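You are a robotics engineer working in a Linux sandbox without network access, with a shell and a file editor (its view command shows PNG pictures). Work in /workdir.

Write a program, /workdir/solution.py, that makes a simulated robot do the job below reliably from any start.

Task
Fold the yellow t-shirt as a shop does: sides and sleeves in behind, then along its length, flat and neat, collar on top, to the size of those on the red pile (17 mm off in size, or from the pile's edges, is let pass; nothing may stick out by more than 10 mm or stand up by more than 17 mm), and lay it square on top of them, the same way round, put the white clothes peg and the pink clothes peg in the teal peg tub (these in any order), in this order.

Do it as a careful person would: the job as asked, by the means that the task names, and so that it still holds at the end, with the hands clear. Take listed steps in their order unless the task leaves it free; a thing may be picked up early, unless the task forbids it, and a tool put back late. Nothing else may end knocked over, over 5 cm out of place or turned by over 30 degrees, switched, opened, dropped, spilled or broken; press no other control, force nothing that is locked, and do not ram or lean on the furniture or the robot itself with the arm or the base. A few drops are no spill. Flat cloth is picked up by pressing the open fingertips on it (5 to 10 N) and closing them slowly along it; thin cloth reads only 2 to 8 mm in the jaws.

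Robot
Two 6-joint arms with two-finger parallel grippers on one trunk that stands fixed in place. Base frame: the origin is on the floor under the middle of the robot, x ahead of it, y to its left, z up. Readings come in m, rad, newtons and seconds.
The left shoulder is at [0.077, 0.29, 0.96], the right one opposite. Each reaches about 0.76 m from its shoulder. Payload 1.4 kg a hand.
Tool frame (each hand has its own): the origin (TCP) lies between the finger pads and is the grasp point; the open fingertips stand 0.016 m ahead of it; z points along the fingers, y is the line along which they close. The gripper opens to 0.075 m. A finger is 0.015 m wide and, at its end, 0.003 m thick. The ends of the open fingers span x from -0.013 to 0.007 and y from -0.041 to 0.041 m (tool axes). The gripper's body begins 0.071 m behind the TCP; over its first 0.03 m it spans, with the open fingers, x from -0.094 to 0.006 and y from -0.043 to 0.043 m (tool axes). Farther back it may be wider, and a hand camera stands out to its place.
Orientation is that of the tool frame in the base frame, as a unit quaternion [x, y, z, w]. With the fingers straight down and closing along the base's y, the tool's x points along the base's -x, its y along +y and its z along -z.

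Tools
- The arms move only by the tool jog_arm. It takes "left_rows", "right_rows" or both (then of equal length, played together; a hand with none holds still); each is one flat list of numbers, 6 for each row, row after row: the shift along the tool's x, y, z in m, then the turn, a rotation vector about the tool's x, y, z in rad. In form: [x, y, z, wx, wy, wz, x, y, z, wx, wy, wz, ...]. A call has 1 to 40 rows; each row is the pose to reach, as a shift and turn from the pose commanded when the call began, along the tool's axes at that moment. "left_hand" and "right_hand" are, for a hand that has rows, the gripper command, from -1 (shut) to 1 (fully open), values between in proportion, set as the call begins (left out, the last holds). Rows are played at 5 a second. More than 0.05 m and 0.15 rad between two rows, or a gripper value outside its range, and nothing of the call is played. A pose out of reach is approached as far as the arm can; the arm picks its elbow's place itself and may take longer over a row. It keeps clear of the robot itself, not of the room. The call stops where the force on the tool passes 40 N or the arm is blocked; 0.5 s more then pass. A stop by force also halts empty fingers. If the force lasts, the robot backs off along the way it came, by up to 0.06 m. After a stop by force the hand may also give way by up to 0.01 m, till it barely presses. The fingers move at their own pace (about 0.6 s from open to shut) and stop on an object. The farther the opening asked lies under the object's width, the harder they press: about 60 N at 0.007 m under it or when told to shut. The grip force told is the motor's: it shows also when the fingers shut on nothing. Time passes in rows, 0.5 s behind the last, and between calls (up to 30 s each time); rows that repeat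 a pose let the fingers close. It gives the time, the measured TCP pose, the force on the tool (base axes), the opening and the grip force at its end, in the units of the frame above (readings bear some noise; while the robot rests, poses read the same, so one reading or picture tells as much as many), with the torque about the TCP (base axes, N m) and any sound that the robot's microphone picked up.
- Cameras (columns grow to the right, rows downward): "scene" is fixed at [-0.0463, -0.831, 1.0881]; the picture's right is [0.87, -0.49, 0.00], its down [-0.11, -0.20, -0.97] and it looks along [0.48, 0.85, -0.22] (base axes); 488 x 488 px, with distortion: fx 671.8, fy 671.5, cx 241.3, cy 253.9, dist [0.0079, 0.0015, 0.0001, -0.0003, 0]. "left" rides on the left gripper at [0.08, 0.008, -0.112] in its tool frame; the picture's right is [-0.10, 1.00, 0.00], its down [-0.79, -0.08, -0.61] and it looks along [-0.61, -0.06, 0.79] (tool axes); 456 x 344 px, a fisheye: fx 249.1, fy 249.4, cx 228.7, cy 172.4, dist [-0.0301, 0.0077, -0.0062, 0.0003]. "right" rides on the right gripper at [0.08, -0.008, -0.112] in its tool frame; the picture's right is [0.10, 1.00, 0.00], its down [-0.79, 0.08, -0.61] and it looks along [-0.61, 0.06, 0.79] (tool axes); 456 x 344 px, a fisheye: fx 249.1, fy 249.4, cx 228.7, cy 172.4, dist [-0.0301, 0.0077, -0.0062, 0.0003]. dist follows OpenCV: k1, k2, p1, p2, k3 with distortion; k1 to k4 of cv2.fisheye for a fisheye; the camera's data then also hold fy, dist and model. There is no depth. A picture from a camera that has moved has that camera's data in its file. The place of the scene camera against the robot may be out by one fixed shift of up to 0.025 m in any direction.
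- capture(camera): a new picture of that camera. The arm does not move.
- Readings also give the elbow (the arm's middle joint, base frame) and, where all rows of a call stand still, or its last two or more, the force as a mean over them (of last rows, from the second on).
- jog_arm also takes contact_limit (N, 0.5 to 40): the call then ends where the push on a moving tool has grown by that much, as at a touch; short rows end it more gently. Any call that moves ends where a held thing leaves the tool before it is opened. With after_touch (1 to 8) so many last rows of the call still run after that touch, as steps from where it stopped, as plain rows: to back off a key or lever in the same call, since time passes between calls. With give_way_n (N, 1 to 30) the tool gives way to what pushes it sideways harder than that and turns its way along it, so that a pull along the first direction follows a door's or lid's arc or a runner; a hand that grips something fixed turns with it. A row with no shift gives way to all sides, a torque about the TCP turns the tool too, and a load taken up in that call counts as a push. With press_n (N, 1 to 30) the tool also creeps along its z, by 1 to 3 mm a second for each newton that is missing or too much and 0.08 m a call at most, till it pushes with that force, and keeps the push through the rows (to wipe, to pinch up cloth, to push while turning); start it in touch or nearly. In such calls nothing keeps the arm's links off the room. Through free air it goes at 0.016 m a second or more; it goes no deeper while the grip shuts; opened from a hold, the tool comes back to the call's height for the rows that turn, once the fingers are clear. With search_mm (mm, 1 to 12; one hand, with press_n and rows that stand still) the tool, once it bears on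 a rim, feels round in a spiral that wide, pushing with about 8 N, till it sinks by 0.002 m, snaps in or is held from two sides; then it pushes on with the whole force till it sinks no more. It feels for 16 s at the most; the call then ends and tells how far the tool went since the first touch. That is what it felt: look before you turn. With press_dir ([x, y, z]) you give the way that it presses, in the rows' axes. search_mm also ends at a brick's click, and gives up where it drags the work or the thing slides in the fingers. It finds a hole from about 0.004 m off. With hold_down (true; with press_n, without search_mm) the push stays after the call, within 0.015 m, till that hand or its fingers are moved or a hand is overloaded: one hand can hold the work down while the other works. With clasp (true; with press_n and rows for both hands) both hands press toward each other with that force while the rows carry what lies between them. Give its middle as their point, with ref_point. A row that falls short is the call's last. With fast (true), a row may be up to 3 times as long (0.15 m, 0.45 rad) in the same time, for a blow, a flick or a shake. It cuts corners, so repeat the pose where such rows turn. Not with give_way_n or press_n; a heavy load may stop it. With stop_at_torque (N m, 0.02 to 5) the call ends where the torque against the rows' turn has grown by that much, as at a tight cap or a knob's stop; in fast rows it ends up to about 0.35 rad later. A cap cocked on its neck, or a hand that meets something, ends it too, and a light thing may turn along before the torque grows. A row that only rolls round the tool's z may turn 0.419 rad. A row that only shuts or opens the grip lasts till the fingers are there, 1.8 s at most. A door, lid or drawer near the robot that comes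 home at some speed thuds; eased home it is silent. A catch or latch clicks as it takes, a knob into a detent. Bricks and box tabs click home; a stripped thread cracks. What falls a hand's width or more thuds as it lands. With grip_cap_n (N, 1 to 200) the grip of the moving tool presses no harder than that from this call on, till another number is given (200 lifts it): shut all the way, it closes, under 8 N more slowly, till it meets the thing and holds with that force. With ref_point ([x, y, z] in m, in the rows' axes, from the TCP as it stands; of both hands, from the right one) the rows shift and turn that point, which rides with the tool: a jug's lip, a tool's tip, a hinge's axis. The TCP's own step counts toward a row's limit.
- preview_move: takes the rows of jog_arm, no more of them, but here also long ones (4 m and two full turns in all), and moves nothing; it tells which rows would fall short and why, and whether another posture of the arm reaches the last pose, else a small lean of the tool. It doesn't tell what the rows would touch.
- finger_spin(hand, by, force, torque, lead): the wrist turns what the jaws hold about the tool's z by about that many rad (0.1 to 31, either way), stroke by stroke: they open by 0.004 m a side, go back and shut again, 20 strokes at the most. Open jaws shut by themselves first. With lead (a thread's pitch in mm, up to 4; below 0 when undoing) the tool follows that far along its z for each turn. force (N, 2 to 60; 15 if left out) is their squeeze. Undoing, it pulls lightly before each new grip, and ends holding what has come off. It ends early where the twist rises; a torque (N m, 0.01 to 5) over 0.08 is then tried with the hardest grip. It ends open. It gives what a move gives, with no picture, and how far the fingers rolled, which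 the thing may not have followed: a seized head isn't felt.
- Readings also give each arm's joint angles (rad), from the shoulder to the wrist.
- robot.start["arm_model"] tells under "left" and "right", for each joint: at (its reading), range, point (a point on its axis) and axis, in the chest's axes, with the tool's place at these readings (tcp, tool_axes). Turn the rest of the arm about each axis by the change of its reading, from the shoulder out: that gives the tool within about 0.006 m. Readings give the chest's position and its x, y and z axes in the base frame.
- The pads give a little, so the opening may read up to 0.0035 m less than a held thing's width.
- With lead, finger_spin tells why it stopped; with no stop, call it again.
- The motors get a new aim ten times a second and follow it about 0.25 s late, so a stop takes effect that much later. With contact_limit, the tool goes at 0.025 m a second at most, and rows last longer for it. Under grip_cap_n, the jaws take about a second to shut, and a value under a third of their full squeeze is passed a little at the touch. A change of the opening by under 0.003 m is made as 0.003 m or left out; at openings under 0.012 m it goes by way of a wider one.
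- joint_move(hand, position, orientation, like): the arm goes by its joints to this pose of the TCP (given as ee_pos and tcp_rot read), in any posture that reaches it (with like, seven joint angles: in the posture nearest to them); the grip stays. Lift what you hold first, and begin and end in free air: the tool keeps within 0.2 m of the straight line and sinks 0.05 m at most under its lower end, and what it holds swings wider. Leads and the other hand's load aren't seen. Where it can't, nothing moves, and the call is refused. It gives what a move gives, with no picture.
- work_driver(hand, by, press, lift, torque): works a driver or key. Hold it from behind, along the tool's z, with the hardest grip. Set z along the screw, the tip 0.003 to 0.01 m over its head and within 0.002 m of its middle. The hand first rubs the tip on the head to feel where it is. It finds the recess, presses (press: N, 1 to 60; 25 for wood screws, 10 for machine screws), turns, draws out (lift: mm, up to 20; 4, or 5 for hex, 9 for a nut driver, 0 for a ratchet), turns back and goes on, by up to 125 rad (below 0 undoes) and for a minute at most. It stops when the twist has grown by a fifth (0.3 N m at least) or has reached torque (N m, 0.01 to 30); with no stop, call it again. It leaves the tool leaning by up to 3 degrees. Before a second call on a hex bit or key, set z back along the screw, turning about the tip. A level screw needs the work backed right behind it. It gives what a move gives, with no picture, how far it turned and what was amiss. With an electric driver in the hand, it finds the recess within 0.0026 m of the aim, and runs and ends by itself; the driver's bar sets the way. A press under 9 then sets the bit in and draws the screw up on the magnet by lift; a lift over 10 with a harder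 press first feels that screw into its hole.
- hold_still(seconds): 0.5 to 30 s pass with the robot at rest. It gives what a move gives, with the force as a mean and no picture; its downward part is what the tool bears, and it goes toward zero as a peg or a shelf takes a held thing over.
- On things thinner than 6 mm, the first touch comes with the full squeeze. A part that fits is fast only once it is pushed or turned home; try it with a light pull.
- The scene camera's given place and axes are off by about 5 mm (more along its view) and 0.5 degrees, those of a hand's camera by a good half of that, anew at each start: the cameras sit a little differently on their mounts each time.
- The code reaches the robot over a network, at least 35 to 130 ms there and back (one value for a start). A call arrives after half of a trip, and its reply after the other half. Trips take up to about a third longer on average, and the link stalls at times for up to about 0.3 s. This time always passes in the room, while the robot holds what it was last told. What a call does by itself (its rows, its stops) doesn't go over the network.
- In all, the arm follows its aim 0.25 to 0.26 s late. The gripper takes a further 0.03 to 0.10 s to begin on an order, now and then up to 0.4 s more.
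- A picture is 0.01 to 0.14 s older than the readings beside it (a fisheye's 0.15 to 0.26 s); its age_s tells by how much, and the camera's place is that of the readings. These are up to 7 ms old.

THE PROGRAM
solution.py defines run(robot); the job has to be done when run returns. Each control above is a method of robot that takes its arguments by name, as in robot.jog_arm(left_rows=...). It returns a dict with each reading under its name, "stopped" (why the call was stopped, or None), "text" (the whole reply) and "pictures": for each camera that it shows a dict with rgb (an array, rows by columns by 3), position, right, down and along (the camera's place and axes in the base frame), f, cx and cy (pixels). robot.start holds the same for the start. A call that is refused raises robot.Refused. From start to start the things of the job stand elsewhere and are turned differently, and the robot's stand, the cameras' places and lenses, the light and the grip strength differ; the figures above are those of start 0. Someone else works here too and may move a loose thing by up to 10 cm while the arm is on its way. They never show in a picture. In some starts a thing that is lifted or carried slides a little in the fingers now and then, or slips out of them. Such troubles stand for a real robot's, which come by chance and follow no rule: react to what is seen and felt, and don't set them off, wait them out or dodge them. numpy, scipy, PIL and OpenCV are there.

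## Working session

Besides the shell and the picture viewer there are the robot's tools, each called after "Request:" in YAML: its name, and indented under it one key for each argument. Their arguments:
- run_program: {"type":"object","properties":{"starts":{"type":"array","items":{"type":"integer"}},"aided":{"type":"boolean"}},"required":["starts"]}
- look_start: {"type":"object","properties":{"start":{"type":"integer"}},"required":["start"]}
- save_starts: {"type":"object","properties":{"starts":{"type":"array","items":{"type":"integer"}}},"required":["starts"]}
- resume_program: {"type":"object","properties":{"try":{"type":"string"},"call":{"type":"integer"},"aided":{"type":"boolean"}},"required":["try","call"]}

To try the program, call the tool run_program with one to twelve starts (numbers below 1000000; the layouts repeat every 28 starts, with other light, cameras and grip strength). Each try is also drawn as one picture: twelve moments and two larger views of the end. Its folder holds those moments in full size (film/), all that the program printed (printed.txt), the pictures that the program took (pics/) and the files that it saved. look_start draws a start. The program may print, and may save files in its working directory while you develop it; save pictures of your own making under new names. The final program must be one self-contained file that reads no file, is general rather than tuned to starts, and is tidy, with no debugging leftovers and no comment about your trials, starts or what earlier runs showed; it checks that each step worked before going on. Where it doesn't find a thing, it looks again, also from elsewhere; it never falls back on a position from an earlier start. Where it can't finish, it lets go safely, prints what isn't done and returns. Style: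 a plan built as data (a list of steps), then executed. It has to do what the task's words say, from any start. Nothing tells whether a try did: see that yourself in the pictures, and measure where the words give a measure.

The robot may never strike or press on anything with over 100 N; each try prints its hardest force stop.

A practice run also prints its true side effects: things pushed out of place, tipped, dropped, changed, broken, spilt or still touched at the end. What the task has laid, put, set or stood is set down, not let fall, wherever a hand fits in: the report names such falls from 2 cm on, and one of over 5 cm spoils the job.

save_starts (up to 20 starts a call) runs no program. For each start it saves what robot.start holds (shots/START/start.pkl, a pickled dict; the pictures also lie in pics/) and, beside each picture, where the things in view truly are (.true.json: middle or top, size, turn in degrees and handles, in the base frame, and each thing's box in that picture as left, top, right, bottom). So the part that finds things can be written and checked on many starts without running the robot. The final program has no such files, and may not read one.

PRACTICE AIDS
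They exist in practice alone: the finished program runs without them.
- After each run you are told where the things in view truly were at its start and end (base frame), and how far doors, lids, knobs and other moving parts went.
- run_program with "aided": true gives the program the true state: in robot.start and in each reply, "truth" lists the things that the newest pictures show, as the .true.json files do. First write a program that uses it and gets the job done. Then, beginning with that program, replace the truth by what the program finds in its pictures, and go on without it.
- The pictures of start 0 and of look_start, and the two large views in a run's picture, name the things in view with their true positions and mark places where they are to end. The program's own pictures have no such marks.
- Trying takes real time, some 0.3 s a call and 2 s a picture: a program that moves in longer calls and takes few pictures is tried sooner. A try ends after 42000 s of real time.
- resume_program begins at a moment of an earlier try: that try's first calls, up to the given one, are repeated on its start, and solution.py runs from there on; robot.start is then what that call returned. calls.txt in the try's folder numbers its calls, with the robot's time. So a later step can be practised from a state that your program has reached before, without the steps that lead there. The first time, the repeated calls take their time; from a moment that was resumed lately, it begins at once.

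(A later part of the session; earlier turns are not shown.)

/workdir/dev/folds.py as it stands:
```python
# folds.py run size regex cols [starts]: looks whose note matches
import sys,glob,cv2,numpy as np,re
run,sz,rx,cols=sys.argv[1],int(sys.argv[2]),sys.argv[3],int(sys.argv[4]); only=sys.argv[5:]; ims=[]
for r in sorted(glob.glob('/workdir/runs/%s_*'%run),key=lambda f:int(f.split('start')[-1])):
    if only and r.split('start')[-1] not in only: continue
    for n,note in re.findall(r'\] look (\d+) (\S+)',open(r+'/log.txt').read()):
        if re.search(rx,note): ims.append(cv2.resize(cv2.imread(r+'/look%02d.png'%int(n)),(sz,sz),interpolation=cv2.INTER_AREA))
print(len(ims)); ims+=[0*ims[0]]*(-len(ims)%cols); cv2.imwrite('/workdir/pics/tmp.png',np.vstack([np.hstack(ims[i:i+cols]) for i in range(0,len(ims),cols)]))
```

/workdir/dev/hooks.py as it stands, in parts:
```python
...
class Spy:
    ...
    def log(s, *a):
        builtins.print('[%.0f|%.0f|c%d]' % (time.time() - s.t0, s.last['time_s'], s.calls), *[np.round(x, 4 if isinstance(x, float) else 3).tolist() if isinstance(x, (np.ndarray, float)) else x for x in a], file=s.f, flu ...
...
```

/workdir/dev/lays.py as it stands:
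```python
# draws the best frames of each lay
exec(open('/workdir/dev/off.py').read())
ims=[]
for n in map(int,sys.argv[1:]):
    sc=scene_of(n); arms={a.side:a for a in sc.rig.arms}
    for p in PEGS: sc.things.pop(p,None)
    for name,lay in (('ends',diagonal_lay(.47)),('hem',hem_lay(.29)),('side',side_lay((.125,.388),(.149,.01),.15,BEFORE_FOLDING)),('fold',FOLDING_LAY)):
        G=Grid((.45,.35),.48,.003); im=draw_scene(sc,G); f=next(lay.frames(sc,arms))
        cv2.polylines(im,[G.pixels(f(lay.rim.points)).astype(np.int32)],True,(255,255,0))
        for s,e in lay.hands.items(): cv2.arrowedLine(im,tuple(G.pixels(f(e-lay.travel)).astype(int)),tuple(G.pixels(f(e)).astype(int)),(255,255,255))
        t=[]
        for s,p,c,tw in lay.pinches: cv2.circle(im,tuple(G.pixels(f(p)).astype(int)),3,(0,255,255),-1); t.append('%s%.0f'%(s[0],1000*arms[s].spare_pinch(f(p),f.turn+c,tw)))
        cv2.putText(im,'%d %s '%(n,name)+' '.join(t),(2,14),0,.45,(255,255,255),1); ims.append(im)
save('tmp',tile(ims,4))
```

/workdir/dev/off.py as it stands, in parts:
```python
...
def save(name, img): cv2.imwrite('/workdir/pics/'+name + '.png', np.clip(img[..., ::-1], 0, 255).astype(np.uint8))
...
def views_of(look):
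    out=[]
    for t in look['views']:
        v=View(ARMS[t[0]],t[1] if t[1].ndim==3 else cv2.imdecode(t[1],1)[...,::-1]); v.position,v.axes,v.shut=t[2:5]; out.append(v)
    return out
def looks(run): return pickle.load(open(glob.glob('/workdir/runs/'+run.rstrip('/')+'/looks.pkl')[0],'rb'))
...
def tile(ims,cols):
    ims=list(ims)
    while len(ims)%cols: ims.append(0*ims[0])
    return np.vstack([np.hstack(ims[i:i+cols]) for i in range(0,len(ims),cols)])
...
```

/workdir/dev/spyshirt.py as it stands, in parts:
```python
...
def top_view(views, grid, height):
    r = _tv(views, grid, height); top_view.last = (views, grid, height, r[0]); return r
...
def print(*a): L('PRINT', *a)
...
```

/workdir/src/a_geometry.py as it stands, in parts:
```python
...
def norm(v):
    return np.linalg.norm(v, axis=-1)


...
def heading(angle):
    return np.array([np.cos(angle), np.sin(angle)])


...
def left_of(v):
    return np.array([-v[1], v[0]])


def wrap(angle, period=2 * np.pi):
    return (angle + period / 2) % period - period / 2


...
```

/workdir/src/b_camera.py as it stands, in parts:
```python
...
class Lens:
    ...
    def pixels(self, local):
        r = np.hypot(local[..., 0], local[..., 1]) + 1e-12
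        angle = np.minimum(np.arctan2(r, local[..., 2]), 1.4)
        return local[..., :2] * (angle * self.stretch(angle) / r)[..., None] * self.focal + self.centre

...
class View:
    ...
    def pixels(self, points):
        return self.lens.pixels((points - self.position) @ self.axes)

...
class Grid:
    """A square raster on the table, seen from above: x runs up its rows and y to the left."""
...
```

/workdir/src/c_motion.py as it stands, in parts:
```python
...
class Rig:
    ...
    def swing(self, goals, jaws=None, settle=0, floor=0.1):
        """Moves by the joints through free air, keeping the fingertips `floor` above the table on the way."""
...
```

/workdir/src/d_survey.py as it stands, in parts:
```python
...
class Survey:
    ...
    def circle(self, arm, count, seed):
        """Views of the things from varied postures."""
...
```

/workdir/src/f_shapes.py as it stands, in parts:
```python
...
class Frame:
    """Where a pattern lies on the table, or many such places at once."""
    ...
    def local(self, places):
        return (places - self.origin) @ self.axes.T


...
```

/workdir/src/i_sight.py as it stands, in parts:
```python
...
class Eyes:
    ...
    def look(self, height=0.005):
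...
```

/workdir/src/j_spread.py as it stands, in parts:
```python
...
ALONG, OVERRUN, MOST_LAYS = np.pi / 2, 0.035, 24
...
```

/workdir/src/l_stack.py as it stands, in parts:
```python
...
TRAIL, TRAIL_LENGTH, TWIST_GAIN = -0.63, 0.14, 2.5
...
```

```bash
cd /workdir; sed -i "s/for s,e in lay.hands.items(): cv2.arrowedLine(im,tuple(G.pixels(f(e-lay.travel)).astype(int))/for s,e in lay.hands.items(): print(n,name,s,'short by %.0f'%(1000*norm(arms[s].within_reach(f(e-lay.travel),lay.depth+.03)-f(e-lay.travel))),end='; '); cv2.arrowedLine(im,tuple(G.pixels(f(e-lay.travel)).astype(int))/" dev/lays.py; python3 dev/lays.py 112 113 119 123 127; cat dev/off.py | cut -c1-250
```

```text
112 ends right short by 0; 112 ends left short by 0; 112 hem right short by 0; 112 hem left short by 51; 112 side right short by 75; 112 side left short by 34; 112 fold right short by 29; 112 fold left short by 0; 113 ends right short by 0; 113 ends left short by 0; 113 hem right short by 0; 113 hem left short by 27; 113 side right short by 32; 113 side left short by 37; 113 fold right short by 8; 113 fold left short by 0; 119 ends right short by 0; 119 ends left short by 0; 119 hem right short by 0; 119 hem left short by 10; 119 side right short by 24; 119 side left short by 6; 119 fold right short by 0; 119 fold left short by 0; 123 ends right short by 0; 123 ends left short by 0; 123 hem right short by 0; 123 hem left short by 0; 123 side right short by 0; 123 side left short by 0; 123 fold right short by 0; 123 fold left short by 0; 127 ends right short by 0; 127 ends left short by 0; 127 hem right short by 0; 127 hem left short by 0; 127 side right short by 0; 127 side left short by 40; 127 fold right short by 79; 127 fold left short by 0; # offline access to the sources and to saved looks
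import glob,pickle,os,sys
exec(''.join(open(f).read() for f in sorted(glob.glob('/workdir/src/[a-y]_*.py'))))
def save(name, img): cv2.imwrite('/workdir/pics/'+name + '.png', np.clip(img[..., ::-1], 0, 255).astype(np.uint8))
_S=pickle.load(open('/workdir/shots/0/start.pkl','rb'))
ARMS={s:Arm(s,_S) for s in ('left','right')}
def views_of(look):
    out=[]
    for t in look['views']:
        v=View(ARMS[t[0]],t[1] if t[1].ndim==3 else cv2.imdecode(t[1],1)[...,::-1]); v.position,v.axes,v.shut=t[2:5]; out.append(v)
    return out
def looks(run): return pickle.load(open(glob.glob('/workdir/runs/'+run.rstrip('/')+'/looks.pkl')[0],'rb'))
def survey_of(n):
    D=pickle.load(open('/workdir/dev/sv/%d.pkl'%n,'rb'))
    for s,e in zip(('left','right'),D['errors']): ARMS[s]=Arm(s,D['start']); ARMS[s].error=e
    return D
def tile(ims,cols):
    ims=list(ims)
    while len(ims)%cols: ims.append(0*ims[0])
    return np.vstack([np.hstack(ims[i:i+cols]) for i in range(0,len(ims),cols)])
class _Robot: start=_S
_RIG=[]
def scene_of(n):
    if not _RIG: _RIG.append(Rig(_Robot))
    sc=Scene(_RIG[0]); D = pickle.load(open('/workdir/dev/scene/%d.pkl' % n, 'rb')); sc.rig.left.error, sc.rig.right.error = D['errors']; sc.survey.table, sc.survey.places, sc.shirt = D['table'], D['places'], disc(D['heap'], .17)
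    sc.pile = Frame(*D['pile']); sc.things = {k: Block(**b) for k, b in D['things'].items()}
    for a in sc.rig.arms: a.aim=a.rest_joints()
    return sc
def draw_scene(sc,g):
    P=g.all_places(); im=np.zeros(P.shape[:2]+(3,),np.uint8); im[sc.survey.margin(P)>0]=(60,80,110)
    for k,b in list(sc.things.items())+[('t',TRUNK[0])]: im[b.gap(P)<0]={'pile':(190,50,50),'tub':(0,150,130)}.get(k,(130,130,130))
    for a in sc.rig.arms: cv2.circle(im,tuple(g.pixels(a.base).astype(int)),int(.65/g.cell),(0,160,0))
    return im
def sight_at(look,h=None):
    g=Grid(look['c'],.4,.0015); im,seen=top_view(views_of(look),g,look['h'] if h is None else h); c=Colours(im); s=Sight(Outline(ndimage.binary_opening(c.shirt&seen,iterations=2),g),c); s.im=im; s.g=g; return s
```

View /workdir/pics/tmp.png

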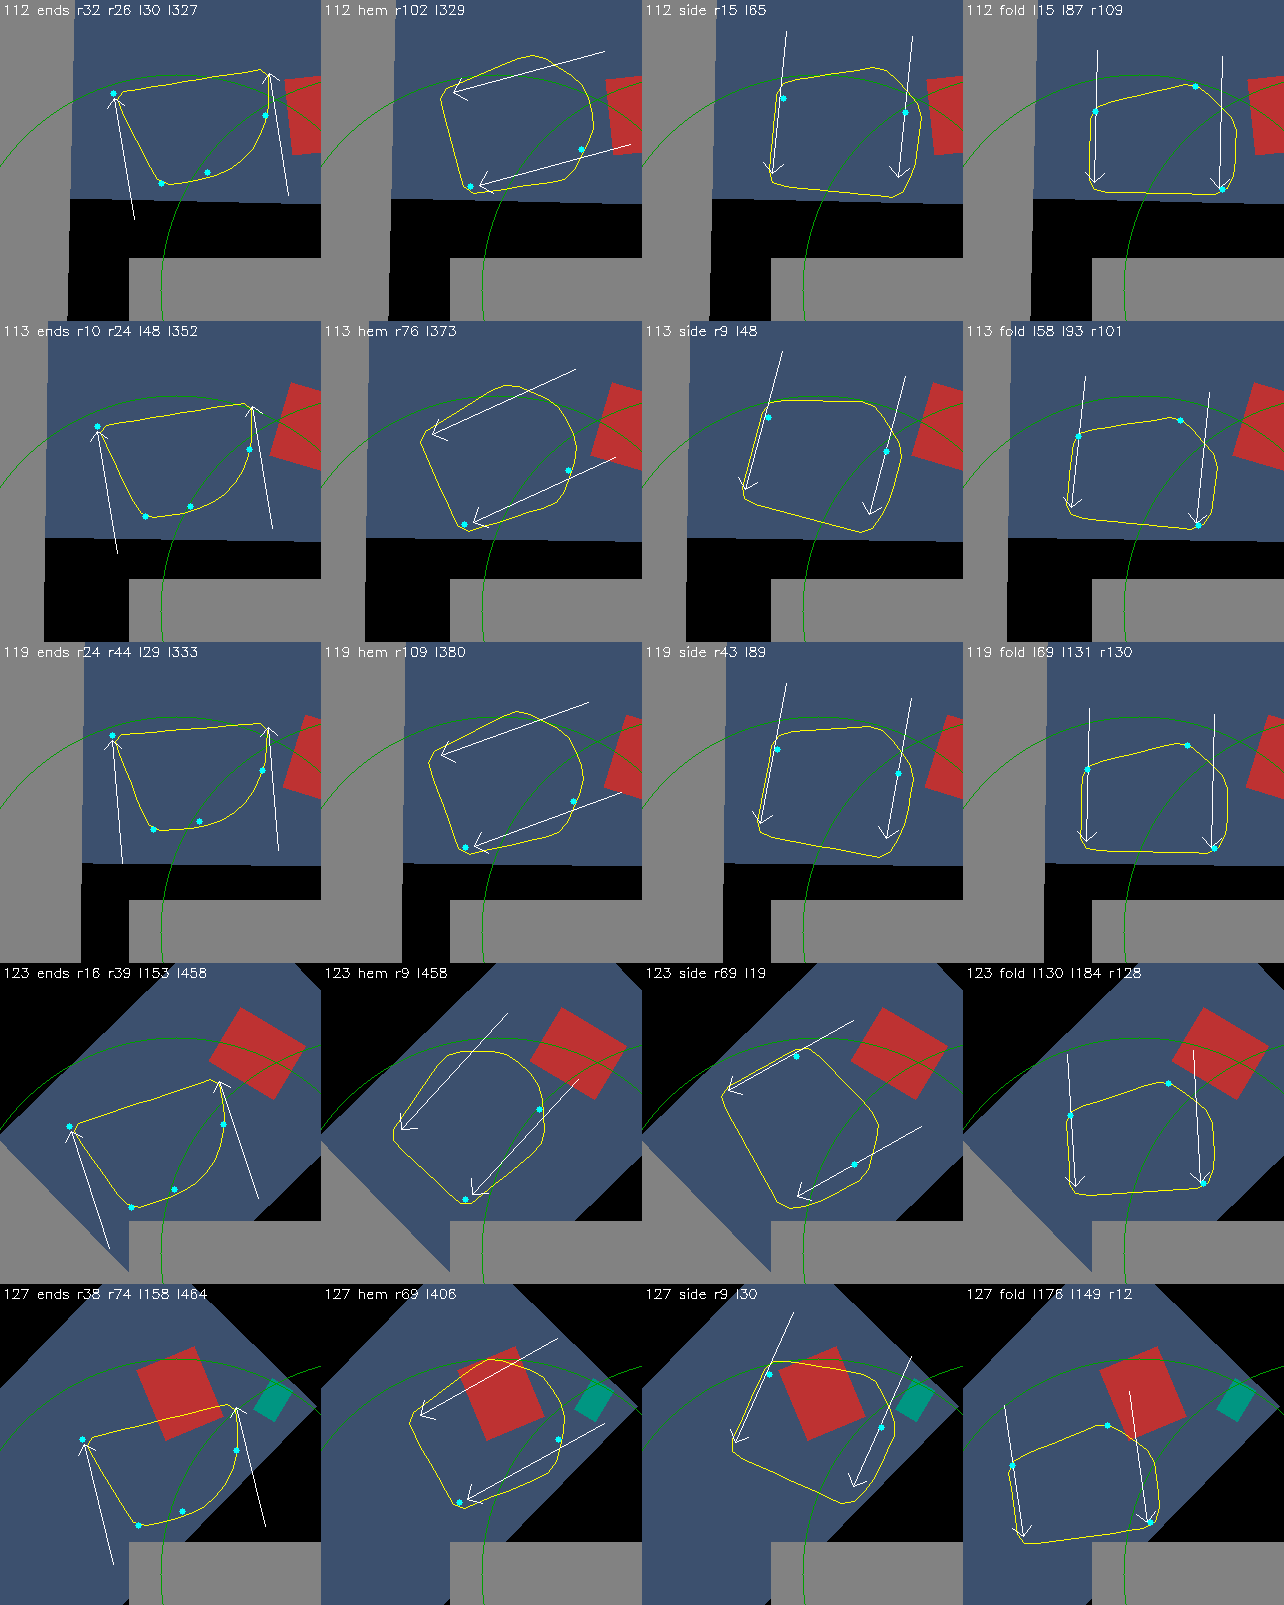

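```bash
cd /workdir
cat > dev/chain.py <<'E'
import numpy as np,cv2
def path(st,steps):
    st=np.array(st,float); al=np.r_[0,np.cumsum(np.linalg.norm(np.diff(st,axis=0),axis=1)/steps)]; return al*.2,st
def sim(cases,L=.36,N=19,damp=.8,mu=.6):
    P=[path(*c[:2]) for c in cases]; T=max(p[0][-1] for p in P)+.7; dt=.001; d=L/(N-1)
    X=np.array([[p[1][0]+[c[2]*d*i,0] for i in range(N)] for p,c in zip(P,cases)]); V=0*X; H=X[:,0].copy(); H2=H.copy(); fr=[]
    for k in range(int(T/dt)):
        aim=np.array([[np.interp(k*dt,t,s[:,j]) for j in (0,1)] for t,s in P]); H+=(aim-H)*dt/.07; H2+=(H-H2)*dt/.07
        F=0*X; F[...,1]=-9.8; b=(X[:,:-2]-2*X[:,1:-1]+X[:,2:])*900; F[:,:-2]-=b; F[:,2:]-=b; F[:,1:-1]+=2*b
        e=np.diff(X,axis=1); n=np.linalg.norm(e,axis=2,keepdims=True); u=e/n; f=u*((n-d)*1.2e5+60*(np.diff(V,axis=1)*u).sum(2,keepdims=True)); F[:,:-1]+=f; F[:,1:]-=f
        V+=dt*(F-damp*V); j=np.maximum(-(X[...,1]/dt+V[...,1]),0); V[...,1]+=j; V[...,0]-=np.clip(V[...,0],-mu*j,mu*j)
        V[:,0]=(H2-X[:,0])/dt; X=X+dt*V
        if k%200==0: fr.append(X.copy())
    return X,fr
cases=[];names=[]
D=.377;end=.374
for x0,dr in ((.6,-1),(.36,1)):
  for s in (.73,.8):
    tail=[(s-.04,D-.025),(end+.11,.065),(end+.04,.028),(end,.012)]
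    cases.append(([(x0,0),(x0,.05),(x0+.25*(s-x0),.65*D),(x0+.6*(s-x0),D+.03),(s,D+.03)]+tail,np.array([25,48,48,48,35,40,22,11])/1e3,dr)); names.append('old %.2f %.2f'%(x0,s))
  s=.73
  for b,v in ((.13,48),(.16,70),(.2,90)):
    tail=[(s-.02,D-.05),(end+.11,.065),(end+.04,.028),(end,.012)]; p=s-b
    cases.append(([(x0,0),(x0,.05),(x0+.6*(p-x0),.65*D),(p,D+.03),(s,D+.01)]+tail,np.array([25,48,35,v,50,40,22,11])/1e3,dr)); names.append('swing %.2f %.2f %d'%(x0,b,v))
X,fr=sim(cases); ims=[]
for i,n in enumerate(names):
    im=np.zeros((250,340,3),np.uint8); px=lambda x:np.c_[(x[:,0]-.25)*500,235-x[:,1]*500].astype(np.int32)
    for k,f in enumerate(fr): cv2.polylines(im,[px(f[i])],False,(255-7*k,100,7*k))
    cv2.putText(im,n+' len %.3f'%(X[i,-1,0]-X[i,0,0]),(2,14),0,.45,(255,255,255)); ims.append(im)
cv2.imwrite('pics/tmp.png',np.vstack([np.hstack(ims[:5]),np.hstack(ims[5:])]))
E
python3 dev/chain.py
```

```text
(no output)
```

View /workdir/pics/tmp.png

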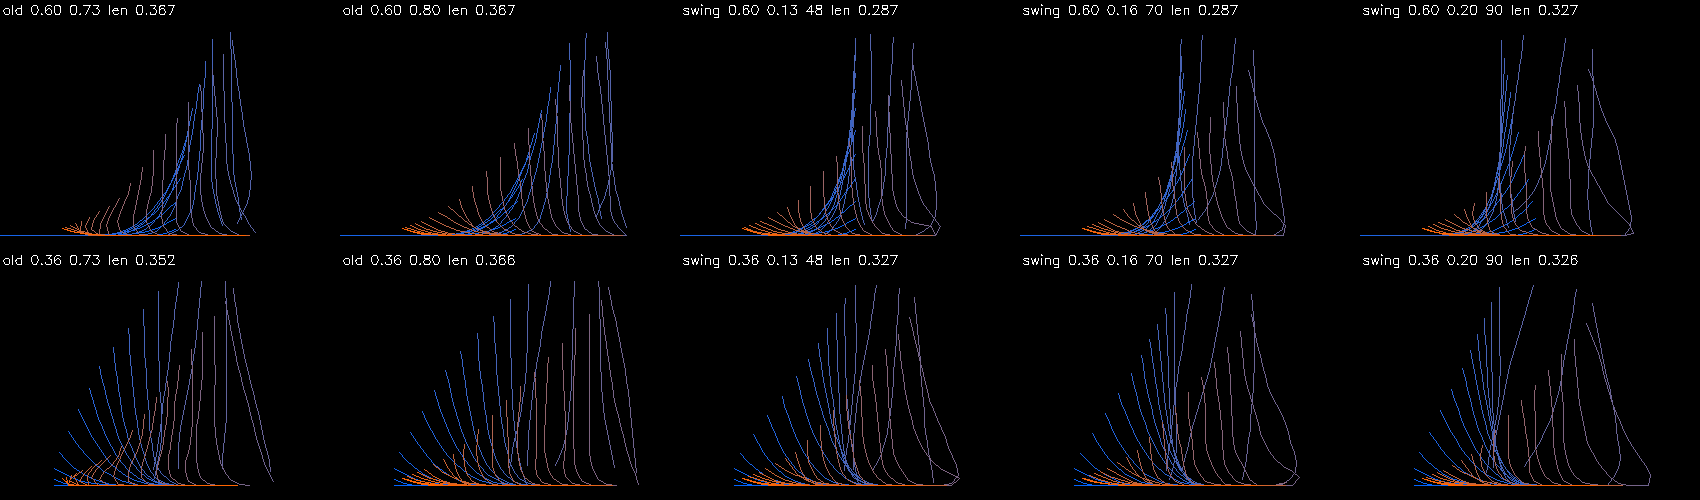

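```bash
cd /workdir; cat > dev/grips.py <<'E'
# grips.py size cols RUN_startS/look...: looks with the grips taken after them
exec(open('/workdir/dev/off.py').read())
import re
ims=[]; C={}
for a in sys.argv[3:]:
    r,n=a.split('/'); Ls=C.get(r) or C.setdefault(r,looks(r)); l=Ls[int(n)-1]; g=Grid(l['c'],.28,.56/int(sys.argv[1])); im=top_view(views_of(l),g,l['h'])[0].clip(0,255).astype(np.uint8).copy()
    t=open('/workdir/runs/%s/log.txt'%r).read().split('] look %s '%n)[1].split('] look ')[0]
    for m in re.findall(r'try \w+ (.*)',t)[-1:]:
        for p in re.findall(r'\[.*?\]',m): cv2.circle(im,tuple(g.pixels(np.array(eval(p))).astype(int)),4,(0,0,255),-1)
    cv2.putText(im,a.split('start')[1]+' '+l['note']+' '+' '.join(re.findall(r'pinch \w+ (\[.*?\])',t)),(4,16),0,.5,(255,255,255),1); ims.append(im)
save('tmp',tile(ims,int(sys.argv[2])))
E
python3 dev/grips.py 400 4 046_start112/{4,5,6,7} 046_start136/{3,4,5,6} 046_start128/{5,6,7,8}
```

```text
(no output)
```

View /workdir/pics/tmp.png

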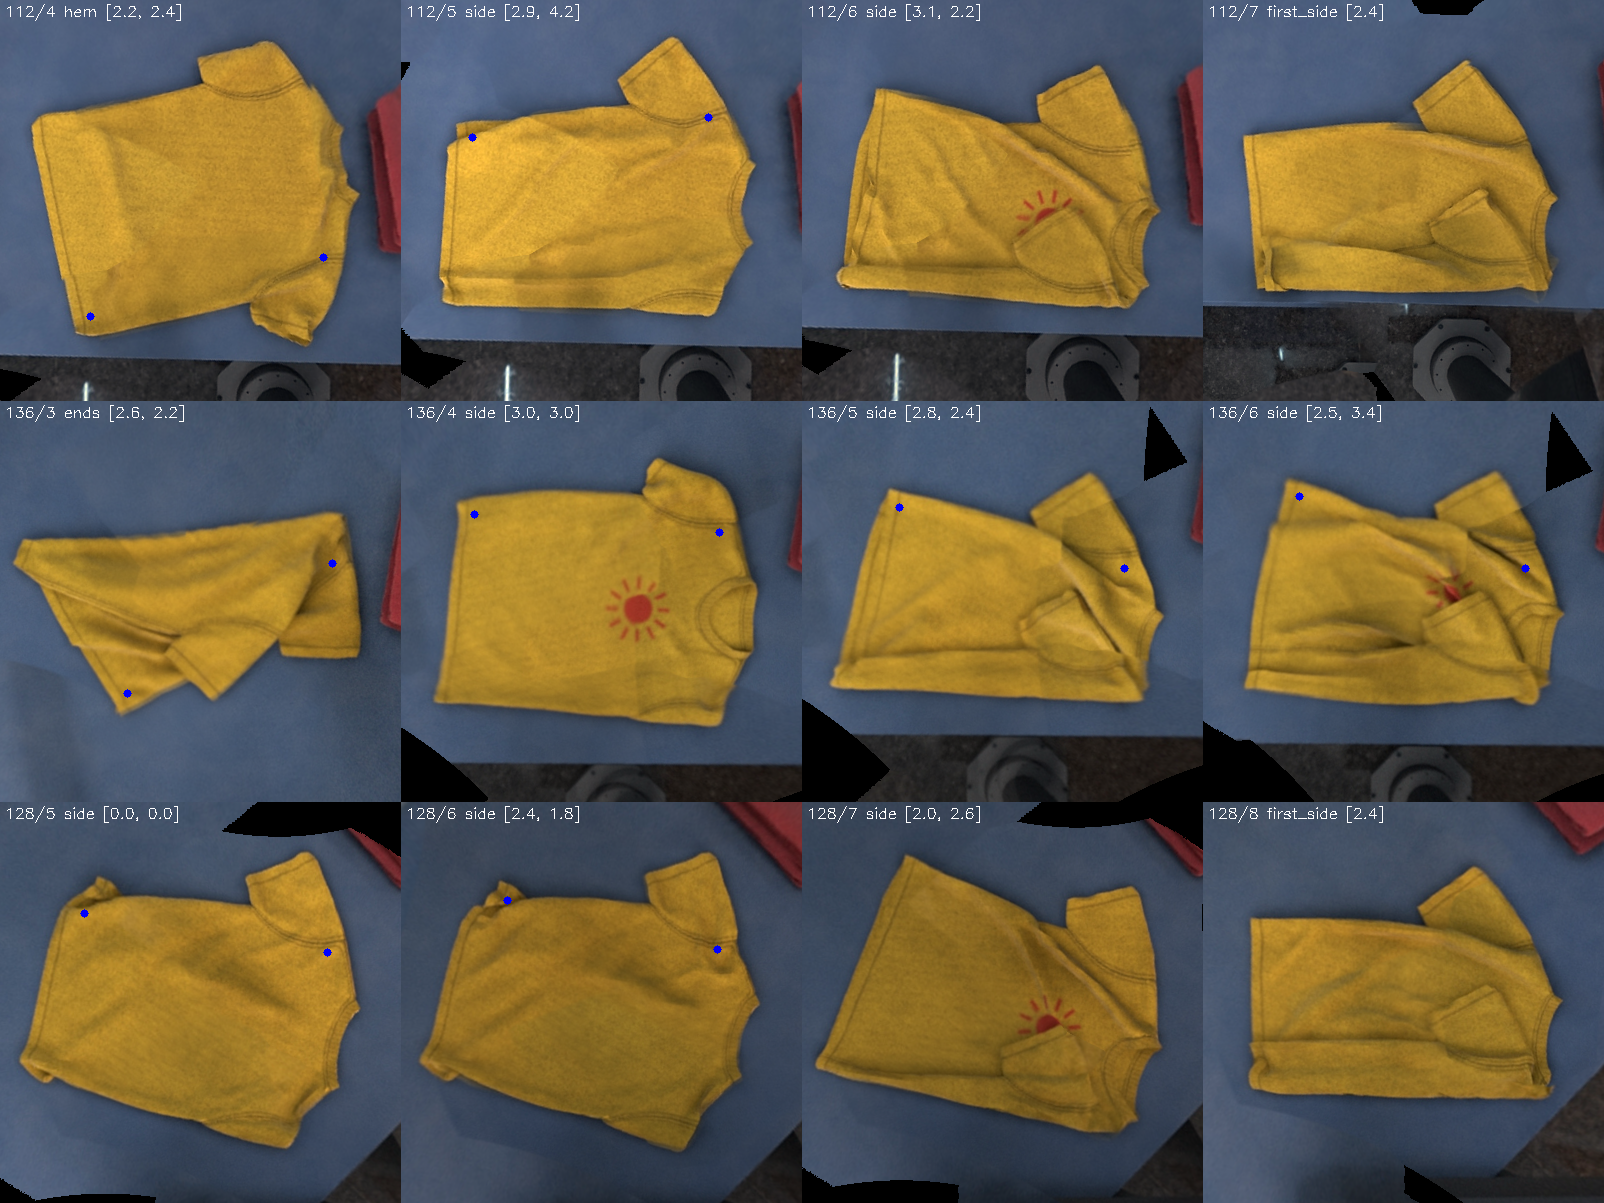

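```bash
cd /workdir; python3 dev/folds.py 046 160 '^ends' 12; cat dev/policy.py dev/ds.py | cut -c1-260
```

```text
56
# which move the policy picks on saved looks
exec(open('/workdir/dev/mock.py').read().split("if __name__")[0]); exec(open('/workdir/dev/ds.py').read().split('\n',2)[2].split('if __name__')[0])
D=[d for d in dataset() if d['st']>80 and d['note'] in sys.argv[1:]]; ims=[]
for d in D:
    sc=scene_of(d['st']); rig=sc.rig; sp=Spreader(rig,sc,Hands(rig,sc),None); sp.done=[d['note']]; sp.laid=d['laid']; T=[]
    for name,grips,lay in sp.moves(d['s']):
        T.append(name[0])
        if sp.hang(grips,lay): break
    ims.append(pic(d,[(g.place,g.place-.05*heading(g.closing),(0,255,255) if a.sign>0 else (255,0,255)) for a,g0 in grips.items() for g in [g0.suited_to(a)]],''.join(T),160))
save('tmp',tile(ims,10))
# dataset of spreading looks -> /tmp/ds.pkl
exec(open('/workdir/dev/off.py').read())
import re
def dataset(runs=('044','045')):
    if os.path.exists('/tmp/ds.pkl'): return pickle.load(open('/tmp/ds.pkl','rb'))
    D=[]
    for r in sorted(sum((glob.glob('/workdir/runs/%s_*'%x) for x in runs),[])):
        try: LK=looks(os.path.basename(r))
        except Exception: continue
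        t=open(r+'/log.txt').read()
        for i,k in enumerate(LK):
            if k['note'] not in('end','ends','side','across','first_side') or k['K'] is None: continue
            s=sight_at(k); m=re.findall(r'lay (\[.*?\]) (\S+)',t[:t.index('] look %d '%(i+1))])
            s.im=cv2.imencode('.jpg',s.im.clip(0,255).astype(np.uint8))[1]; s.outline.mask=None
            D.append(dict(id='%s/%d'%(r.split('start')[-1],i+1),st=int(r.split('start')[-1]),note=k['note'],K=k['K'],s=s,pose=s.pose(),laid=Frame(eval(m[-1][0]),float(m[-1][1]))))
    pickle.dump(D,open('/tmp/ds.pkl','wb')); return D
def pic(d,marks=(),text='',sz=200):
    s=d['s']; im=cv2.imdecode(s.im,1); g=s.g
    for p in d['K'][:2]: cv2.circle(im,tuple(g.pixels(p).astype(int)),5,(255,0,0),-1)
    for a,b,col in marks: cv2.line(im,tuple(g.pixels(a).astype(int)),tuple(g.pixels(b).astype(int)),col,3); cv2.circle(im,tuple(g.pixels(a).astype(int)),7,col,-1)
    o=s.outline; im=cv2.resize(cv2.getRectSubPix(im,(380,380),tuple(g.pixels((o.points.min(0)+o.points.max(0))/2).tolist())),(sz,sz),interpolation=cv2.INTER_AREA)
    cv2.putText(im,d['id']+' '+text,(2,12),0,.42,(255,255,255),1); return im
if __name__=='__main__' and len(sys.argv)>1: print(len(dataset(sys.argv[1:])))
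```

View /workdir/pics/tmp.png

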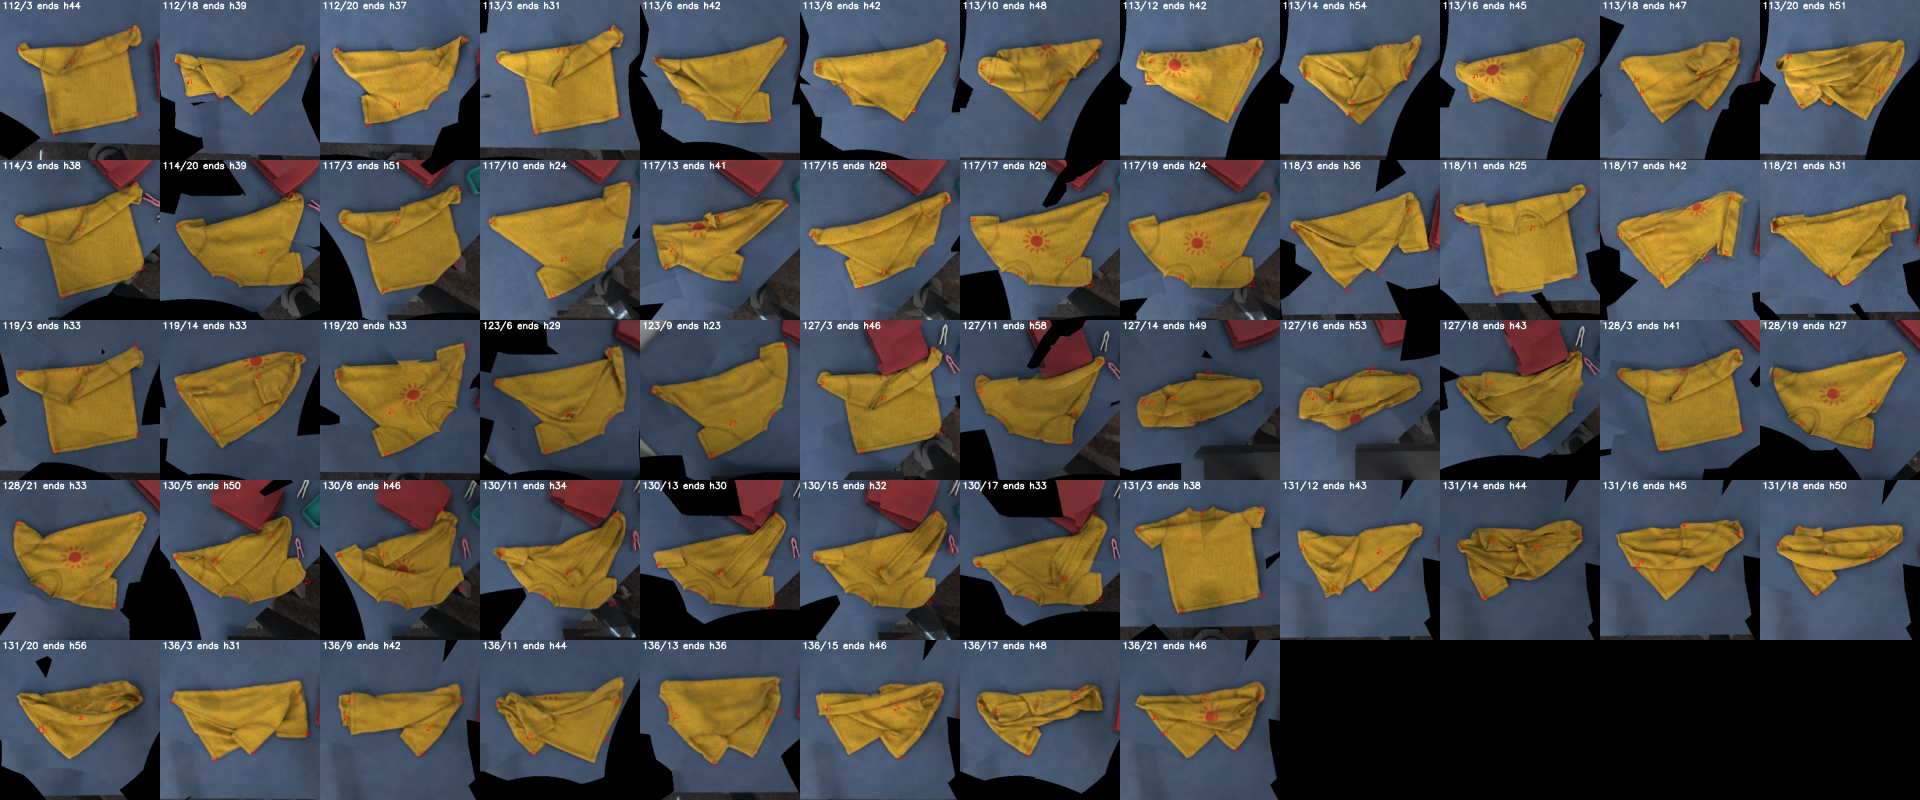

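```bash
cd /workdir; for s in 118 123 128; do grep -E "haul|packet|RESULT|course|PRINT" runs/046_start$s/log.txt | grep -B3 -A6 -m1 -E "haul|pile's size" | cut -c1-170; done; cat dev/mock.py dev/mock2.py dev/spyon.py | cut -c1-330
```

```text
[956|315|c225]   course lr 43 357 0.5 
[957|315|c226]   course lr 44 339 0.4 
[1160|339|c240]   packet [0.214, 0.254] [0.483, 0.284] 6.4471
[1160|339|c240] PRINT fold it along its length: the folded shirt is not of the pile's size
[1166|344|c241]   course l 54 51 0.1 
[1354|374|c256]   course l 55 63 0.1 
[1508|403|c272]   course rl 43 68 0.1 
[1659|435|c290]   course rl 50 165 0.1 
[1810|467|c306]   course rl 45 168 0.3 
[1927|495|c322]   course rl 45 130 0.2 
[2441|586|c367]   packet [0.193, 0.206] [0.329, 0.337] 6.327
[2447|594|c373]   packet [0.189, 0.224] [0.661, 0.058] 5.7177
[2448|594|c373]   packet [0.194, 0.206] [0.329, 0.337] 6.3355
[2449|596|c374]   haul r -0.35 cost 4.4 from [-361, 87] 0.59 tw [-0.0, -0.32] expect [-1, -2] 0.009 end [66, -24] 0.009
[2449|596|c374]   course r 48 223 0.9 
[2565|609|c382]   packet [0.191, 0.176] [0.335, 0.381] 6.4257
[2565|609|c382]   haul r -0.41 cost 1.4 from [-361, 87] 0.68 tw [0.0, -0.02] expect [-95, 70] 0.309 end [53, -72] 0.001
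[2697|616|c386]   packet [0.187, 0.178] [0.592, 0.168] 6.2829
[2697|616|c386]   haul r -0.41 cost 1.7 from [-23, 18] 0.54 tw [-0.21, -0.12] expect [-16, 21] 0.211 end [53, -72] 0.004
[2817|623|c392]   packet [0.197, 0.193] [0.644, 0.098] 6.1266
[1499|444|c296]   packet [0.191, 0.216] [0.329, 0.308] 6.2364
[1507|454|c302]   packet [0.191, 0.223] [0.73, 0.048] 5.445
[1507|454|c302]   packet [0.191, 0.216] [0.329, 0.308] 6.2356
[1509|456|c303]   haul l -0.35 cost 23.0 from [-398, -87] 0.76 tw [0.0, -0.57] expect [-3, -1] -0.023 end [61, -30] -0.023
[1510|456|c303]   course l 64 335 1.2 
[1621|468|c311]   packet [0.06, 0.079] [0.298, 0.255] 6.434
[1621|468|c311]   haul l -0.5 cost 35.2 from [-398, -87] 0.96 tw [0.0, -0.6] expect [-100, 55] -0.154 end [91, 4] -0.017
[1930|483|c316]   packet [0.093, 0.084] [0.813, 0.141] 5.1626
[1930|483|c316]   haul l -0.5 cost 51.9 from [-4, 47] -0.31 tw [-0.37, -0.46] expect [-38, 0] -0.268 end [88, -3] -0.06
[2061|489|c322]   packet [0.124, 0.102] [0.81, 0.058] 5.0151
# dry run of the planning with ideal cloth: python3 dev/mock.py layouts...
exec(open('/workdir/dev/off.py').read())
import time
exec(open('/workdir/dev/why.py').read())
def play(s,tracks,jaws=None,push=0.,settle=0):
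    for a,t in tracks.items(): a.aim=a.read=a.command=np.array(t[-1]); a.in_step=True; a.width=.007
    return True
Rig.grip=lambda s,j,*a: [setattr(x,'width',0) for x in j]
Rig.play=play; Rig.allows=lambda s,t: True
LOG=[]
_c=Course.__init__
def ci(s,*a):
    _c(s,*a)
    if s.grasp: LOG.append(''.join(a.side[0] for a in s.arms)+('%.0f'%s.fault if s.sound else '!(%s)'%why(s))); Course.last=s
Course.__init__=ci
HALF=[(0,0),(.159,0),(.159,.258),*CUFF,(.21,.343),(.173,.373),SHOULDER_END]+HALF_COLLAR
FULL=np.array(HALF+mirrored(HALF)); RECT=np.array([(-.094,-.115),(.094,-.115),(.094,.095),(.05,.115),(-.05,.115),(-.094,.095)])
def sight_of(P,up=None):
    g=Grid(P.mean(0),.4,.0015); m=cv2.fillPoly(np.zeros((g.size,g.size),np.uint8),[g.pixels(P).round().astype(np.int32)],1)
    s=Sight.__new__(Sight); s.outline=Outline(m,g); s.print=np.zeros((0,2)) if up is None else np.tile(up,(1000,1)); return s
def report(n):
    print(n,' '.join(LOG[:2]+LOG[2:][-1:]),end=' | '); LOG.clear()
def fr(f): return '(%.2f %.2f %.0f)'%(*f.origin,np.degrees(wrap(f.turn)))
def draw(P,col): cv2.polylines(IM,[G.pixels(P).round().astype(np.int32)],True,col)
def to_packet(n):
    global sc,rig,l,r,hands,eyes,sp,fo,IM,G
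    sc=scene_of(n); rig=sc.rig; l,r=rig.arms; hands=Hands(rig,sc); eyes=Eyes(rig,sc); sp=Spreader(rig,sc,hands,eyes); fo=Folder(rig,sc,hands,eyes,sp)
    for p in PEGS: sc.things.pop(p,None)
    G=Grid((.45,.2),.62,.0035); IM=draw_scene(sc,G); cv2.putText(IM,str(n),(5,20),0,.7,(255,255,255),2)
    sp.hang({l:Grip(sc.shirt.mean(0),0,1)},one_hand_lay('left')); report('R'+fr(sp.laid)); f=sp.laid
    sp.hang({r:Grip(f(-.02,0),f.turn,.7),l:Grip(f(-.47,0),f.turn,.7)},diagonal_lay(.47)); report('C'+fr(sp.laid)); f=sp.laid
    sp.hang({r:Grip(f(-.28,.09),f.turn+.8,.8),l:Grip(f(-.28,.38),f.turn-.8,.8)},hem_lay(.29)); report('M'+fr(sp.laid)); m=sp.laid
    sp.hang({r:Grip(m(-.37,.12),m.turn-.3,.4),l:Grip(m(-.02,.14),m.turn-2.3,.8)},side_lay((.125,.388),(.149,.01),.15,BEFORE_FOLDING)); report('N')
    sp.hang({r:Grip(f(-.28,.23),f.turn+.5,.4),l:Grip(f(0,.47),f.turn,.8)},side_lay((.125,.388),(.149,.01),.15,BEFORE_FOLDING)); report('D'+fr(sp.laid)); f=sp.laid
    f0=f; draw(f0(FULL),(0,255,255))
    shapes=iter([lambda:f0(FULL)]+[lambda:sp.laid(FULL.clip(-1,[.093,1]))]*4+[lambda:sp.laid(FULL.clip([-.09,-1],[.093,1]))]*2)
    eyes.look=lambda *a: sight_of(next(shapes)())
    def measure(e,h): fo.sight=sight_of(e(RECT)); fo.packet=Packet(fo.sight.outline,e.turn); draw(e(RECT),(255,255,255))
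    fo.measure=measure
    fo.fold_first_side(); draw(sp.laid(FULL.clip(-1,[.093,1])),(255,255,0)); report('F'+fr(sp.laid)); fo.fold_second_side(); fo.fold_second_sleeve(); report('G'); fo.fold_length(); report('H'+fr(fo.packet.frame))
    pickle.dump((fo.packet.frame.origin,fo.packet.frame.turn),open('/workdir/dev/scene/p%d.pk'%n,'wb'))
if __name__=='__main__':
  IMS=[]
  for n in map(int,sys.argv[1:]):
    t=time.time(); print('\n',n,end=': ')
    try: to_packet(n)
    except Trouble as e: report('TROUBLE '+str(e))
    print('%.0fs'%(time.time()-t),end=''); IMS.append(IM)
  save('tmp',tile(IMS,4))
# plans of the climb: python3 dev/mock2.py scenes...
exec(open('/workdir/dev/mock.py').read().split("if __name__")[0])
IMS=[]
for n in map(int,sys.argv[1:]):
    sc=scene_of(n); rig=sc.rig; hands=Hands(rig,sc); f=Frame(*pickle.load(open('/workdir/dev/scene/p%d.pk'%n,'rb')))
    for p in PEGS: sc.things.pop(p,None)
    G=Grid((.5,.1),.5,.0032); IM=draw_scene(sc,G); cv2.putText(IM,str(n),(5,20),0,.7,(255,255,255),2); IMS.append(IM)
    H=[]; t=time.time()
    def opts():
        hs=sorted([Haul(sc,a,f,FOLDED*SQUARE[1]+WEDGE_INSET,ALONG+k) for k in (.15,-.1,-.35) for a in rig.arms],key=lambda h:h.cost-4*h.entry+3*h.arm.sign)
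        for h in hs: H.append(h); LOG.append('%.2f/%.0f'%(h.entry-ALONG,h.cost)); yield h.ways()
    c=hands.plan(opts(),WEDGE); h=H[-1]; print(n,fr(f),' '.join(LOG),'%.1fs'%(time.time()-t),end=' '); LOG.clear()
    if c:
        hands.take(c); a=c.arms[0]; hold=np.array([.08,-.058]); p=a.aimed_pose()[0][:2]; f2=Frame(Frame(p,f.turn+.15)(-hold),f.turn+.15)
        h=Haul(sc,a,f2,hold,wrap(angle_of(a.aimed_pose()[1][:,2])-f2.turn)); t=time.time(); c=Course(h.ways(),sc.blocks())
        z=np.array([forward(a.base,q+a.joint_error(q))[1][:,2] for q in c.tracks[a]])
        print('| fault %.1f step %.2f'%(c.fault,abs(np.diff(c.tracks[a],axis=0,prepend=a.aim[None])).max()),'yaw off %.2f'%abs(wrap(angle_of(z.T)-c.ways[0].closing)).max(),'dip %.2f'%-z[:,2].min(),'twist %.2f'%(h.pointings-h.turns-h.entry)[12],'end',(sc.pile.local(h.expected.origin)*1000).round(),'%.2f'%wrap(h.expected.turn-sc.p
    print()
    for i in (0,8,16,24): draw(Frame(h.places[i],h.turns[i])(RECT-h.hold),(255,255,0))
    cv2.polylines(IM,[G.pixels(h.places).round().astype(np.int32)],False,(0,255,255))
save('tmp',tile(IMS,5))
SPY = None
# why(course): which constraint is worst
def why(c):
    q=np.hstack([t+np.array([a.joint_error(x) for x in t]) for a,t in c.tracks.items()]); m=abs(c.strains(q)[0])
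    names=[]
    for a in c.arms: names+=[a.side[0]+':'+n for n in ['px','py','pz']+['gap%d'%i for i in range(1,10)]+['floor']+['j%d'%i for i in range(6)]+['level','lean','elbow']]
    names+=['arm%d'%i for i in range(16)]
    o=np.argsort(-m.max(0))[:3]
    return ' '.join('%s@%d=%.0f'%(names[k],m[:,k].argmax(),m[:,k].max()) for k in o)
def L(*a): SPY.log(*a)
def watch(cls, name, tell):
    old = getattr(cls, name)
    def new(self, *a, **k):
        r = old(self, *a, **k); tell(self, r, *a, **k); return r
    setattr(cls, name, new)
def pack(V): return [(v.arm.side, cv2.imencode('.jpg', v.rgb[..., ::-1], [1, 97, cv2.IMWRITE_JPEG_SAMPLING_FACTOR, cv2.IMWRITE_JPEG_SAMPLING_FACTOR_444])[1], v.position, v.axes, v.shut, v.q, v.way) for v in V]
def mm(arms): return [round(a.width * 1000, 1) for a in arms]
watch(Course, '__init__', lambda s, r, *a: (s.grasp or not s.sound) and L('  course', ''.join(a.side[0] for a in s.arms), s.length, round(s.cost), round(s.fault, 1), why(s) * bool(s.fault > 3)))
watch(Hands, 'take', lambda s, r, c, *a: L('  pinch', r, mm(c.arms), [((a.pose()[0] - w.places[HOLD_ROW]) * 1000).round().tolist() for a, w in zip(c.arms, c.ways)]))
watch(Hands, 'follow', lambda s, r, c, *a: L('  follow', r, mm(c.arms), [((a.pose()[0] - w.places[-1]) * 1000).round().tolist() for a, w in zip(c.arms, c.ways)]))
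_lg = Hands.let_go
def let_go(s, arms, *o): L('  open from', mm(arms)); _lg(s, arms, *o)
Hands.let_go = let_go
watch(Rig, 'recover', lambda s, r, a: L('  RECOVER', a.side))
watch(Scene, 'locate', lambda s, r, n: L('  at', n, r.centre, round(r.turn, 2)))
def keep_scene(sc):
    sv = sc.survey; pickle.dump(dict(errors=[a.error for a in sc.rig.arms], table=sv.table, places=sv.places, heap=sc.shirt.mean(0), pile=(sc.pile.origin, sc.pile.turn), things={k: vars(b) for k, b in sc.things.items()}), open('/workdir/dev/scene/%d.pkl' % START, 'wb'))
def load_scene(sc, n):
    D = pickle.load(open('/workdir/dev/scene/%d.pkl' % n, 'rb')); sc.rig.left.error, sc.rig.right.error = D['errors']; sc.survey.table, sc.survey.places, sc.shirt = D['table'], D['places'], disc(D['heap'], .17)
    sc.pile = Frame(*D['pile']); sc.things = {k: Block(**b) for k, b in D['things'].items()}
```

```bash
cd /workdir; cat > dev/fit2.py <<'E'
# refit of the trailer model on hauls with truth
exec(open('/workdir/dev/off.py').read())
def rigid(A,B):
    a,b=A-A.mean(0),B-B.mean(0); return np.arctan2((a[:,0]*b[:,1]-a[:,1]*b[:,0]).sum(),(a*b).sum())
H=[]
for r in sum((sorted(glob.glob('/workdir/runs/%s_*'%x)) for x in sys.argv[1:]),[]):
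    try: LK=looks(os.path.basename(r))
    except Exception: continue
    cur=None
    for i,k in enumerate(LK[:-1]):
        if 'haul' not in k: cur=None; continue
        h=k['haul']; P=Frame(*h['pile'])
        if cur is None:
            cur=dict(id=r.split('start')[-1]+'/%d'%(i+1),K0=P.local(k['K'][:,:2]),t0=wrap(h['turn']),entry=h['entry'],legs=[]); H.append(cur)
            if '046' in r: continue
        K=P.local(LK[i+1]['K'][:,:2]); t=cur['t0']+rigid(cur['K0'],K); cur['legs'].append((h['places'],wrap(h['point']-cur['entry']),t,Frame(K[5],t).local(h['places'][-1])))
def sim(p,c):
    t=c['t0']; out=[]
    for path,yaw,tt,_ in c['legs']:
        for a,b,y in zip(path[:-1],path[1:],yaw[1:]):
            v=b-a; t+=left_of(heading(t+p[0]))@v/p[1]+p[2]*(y-t)*norm(v)
        out.append(t-tt)
    return np.array(out)
r=least_squares(lambda p:np.concatenate([sim(p,c) for c in H]),[-.63,.14,2.5],loss='soft_l1',f_scale=.05); print(r.x.round(3))
for c in H: print(c['id'],'entry %.2f'%(c['entry']-ALONG),'true',np.round([l[2] for l in c['legs']],2),'hand',np.round([l[1][-1] for l in c['legs']],2),'old',sim([TRAIL,TRAIL_LENGTH,TWIST_GAIN],c).round(2),'new',sim(r.x,c).round(2),'hold',[(l[3]*1000).round().astype(int).tolist() for l in c['legs']])
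E
python3 dev/fit2.py 046
```

```text
[-0.818  0.269 10.316]
112/10 entry -0.10 true [0.63 0.24 0.07 0.  ] hand [ 0.35  0.   -0.01 -0.21] old [-0.19 -0.2  -0.33 -0.34] new [-0.11 -0.06 -0.05 -0.07] hold [[88, -57], [86, -55], [83, -53], [80, -56]]
114/10 entry -0.35 true [-0.07 -0.22 -0.44 -0.03] hand [-0.22 -0.29 -0.29 -0.08] old [ 0.37  0.16 -0.08 -0.2 ] new [0.17 0.09 0.18 0.01] hold [[60, -34], [65, -46], [59, -42], [62, -40]]
114/27 entry -0.35 true [-0.17 -0.32 -0.03 -0.06] hand [-0.17 -0.28  0.12  0.02] old [ 0.47  0.31 -0.05 -0.03] new [0.29 0.23 0.15 0.18] hold [[82, -28], [84, -32], [74, -34], [74, -31]]
123/16 entry -0.35 true [ 0.48  0.25  0.03 -0.06] hand [ 0.23  0.04 -0.1  -0.09] old [-0.21 -0.18 -0.19 -0.22] new [-0.14 -0.08 -0.02 -0.02] hold [[55, -64], [60, -64], [61, -58], [60, -60]]
128/11 entry -0.35 true [-0.52 -0.48  0.15  0.12] hand [-0.75 -0.87 -0.03 -0.23] old [ 0.27  0.2  -0.27 -0.11] new [ 0.   -0.26 -0.24 -0.23] hold [[61, -35], [55, -41], [53, -40], [63, -20]]
```

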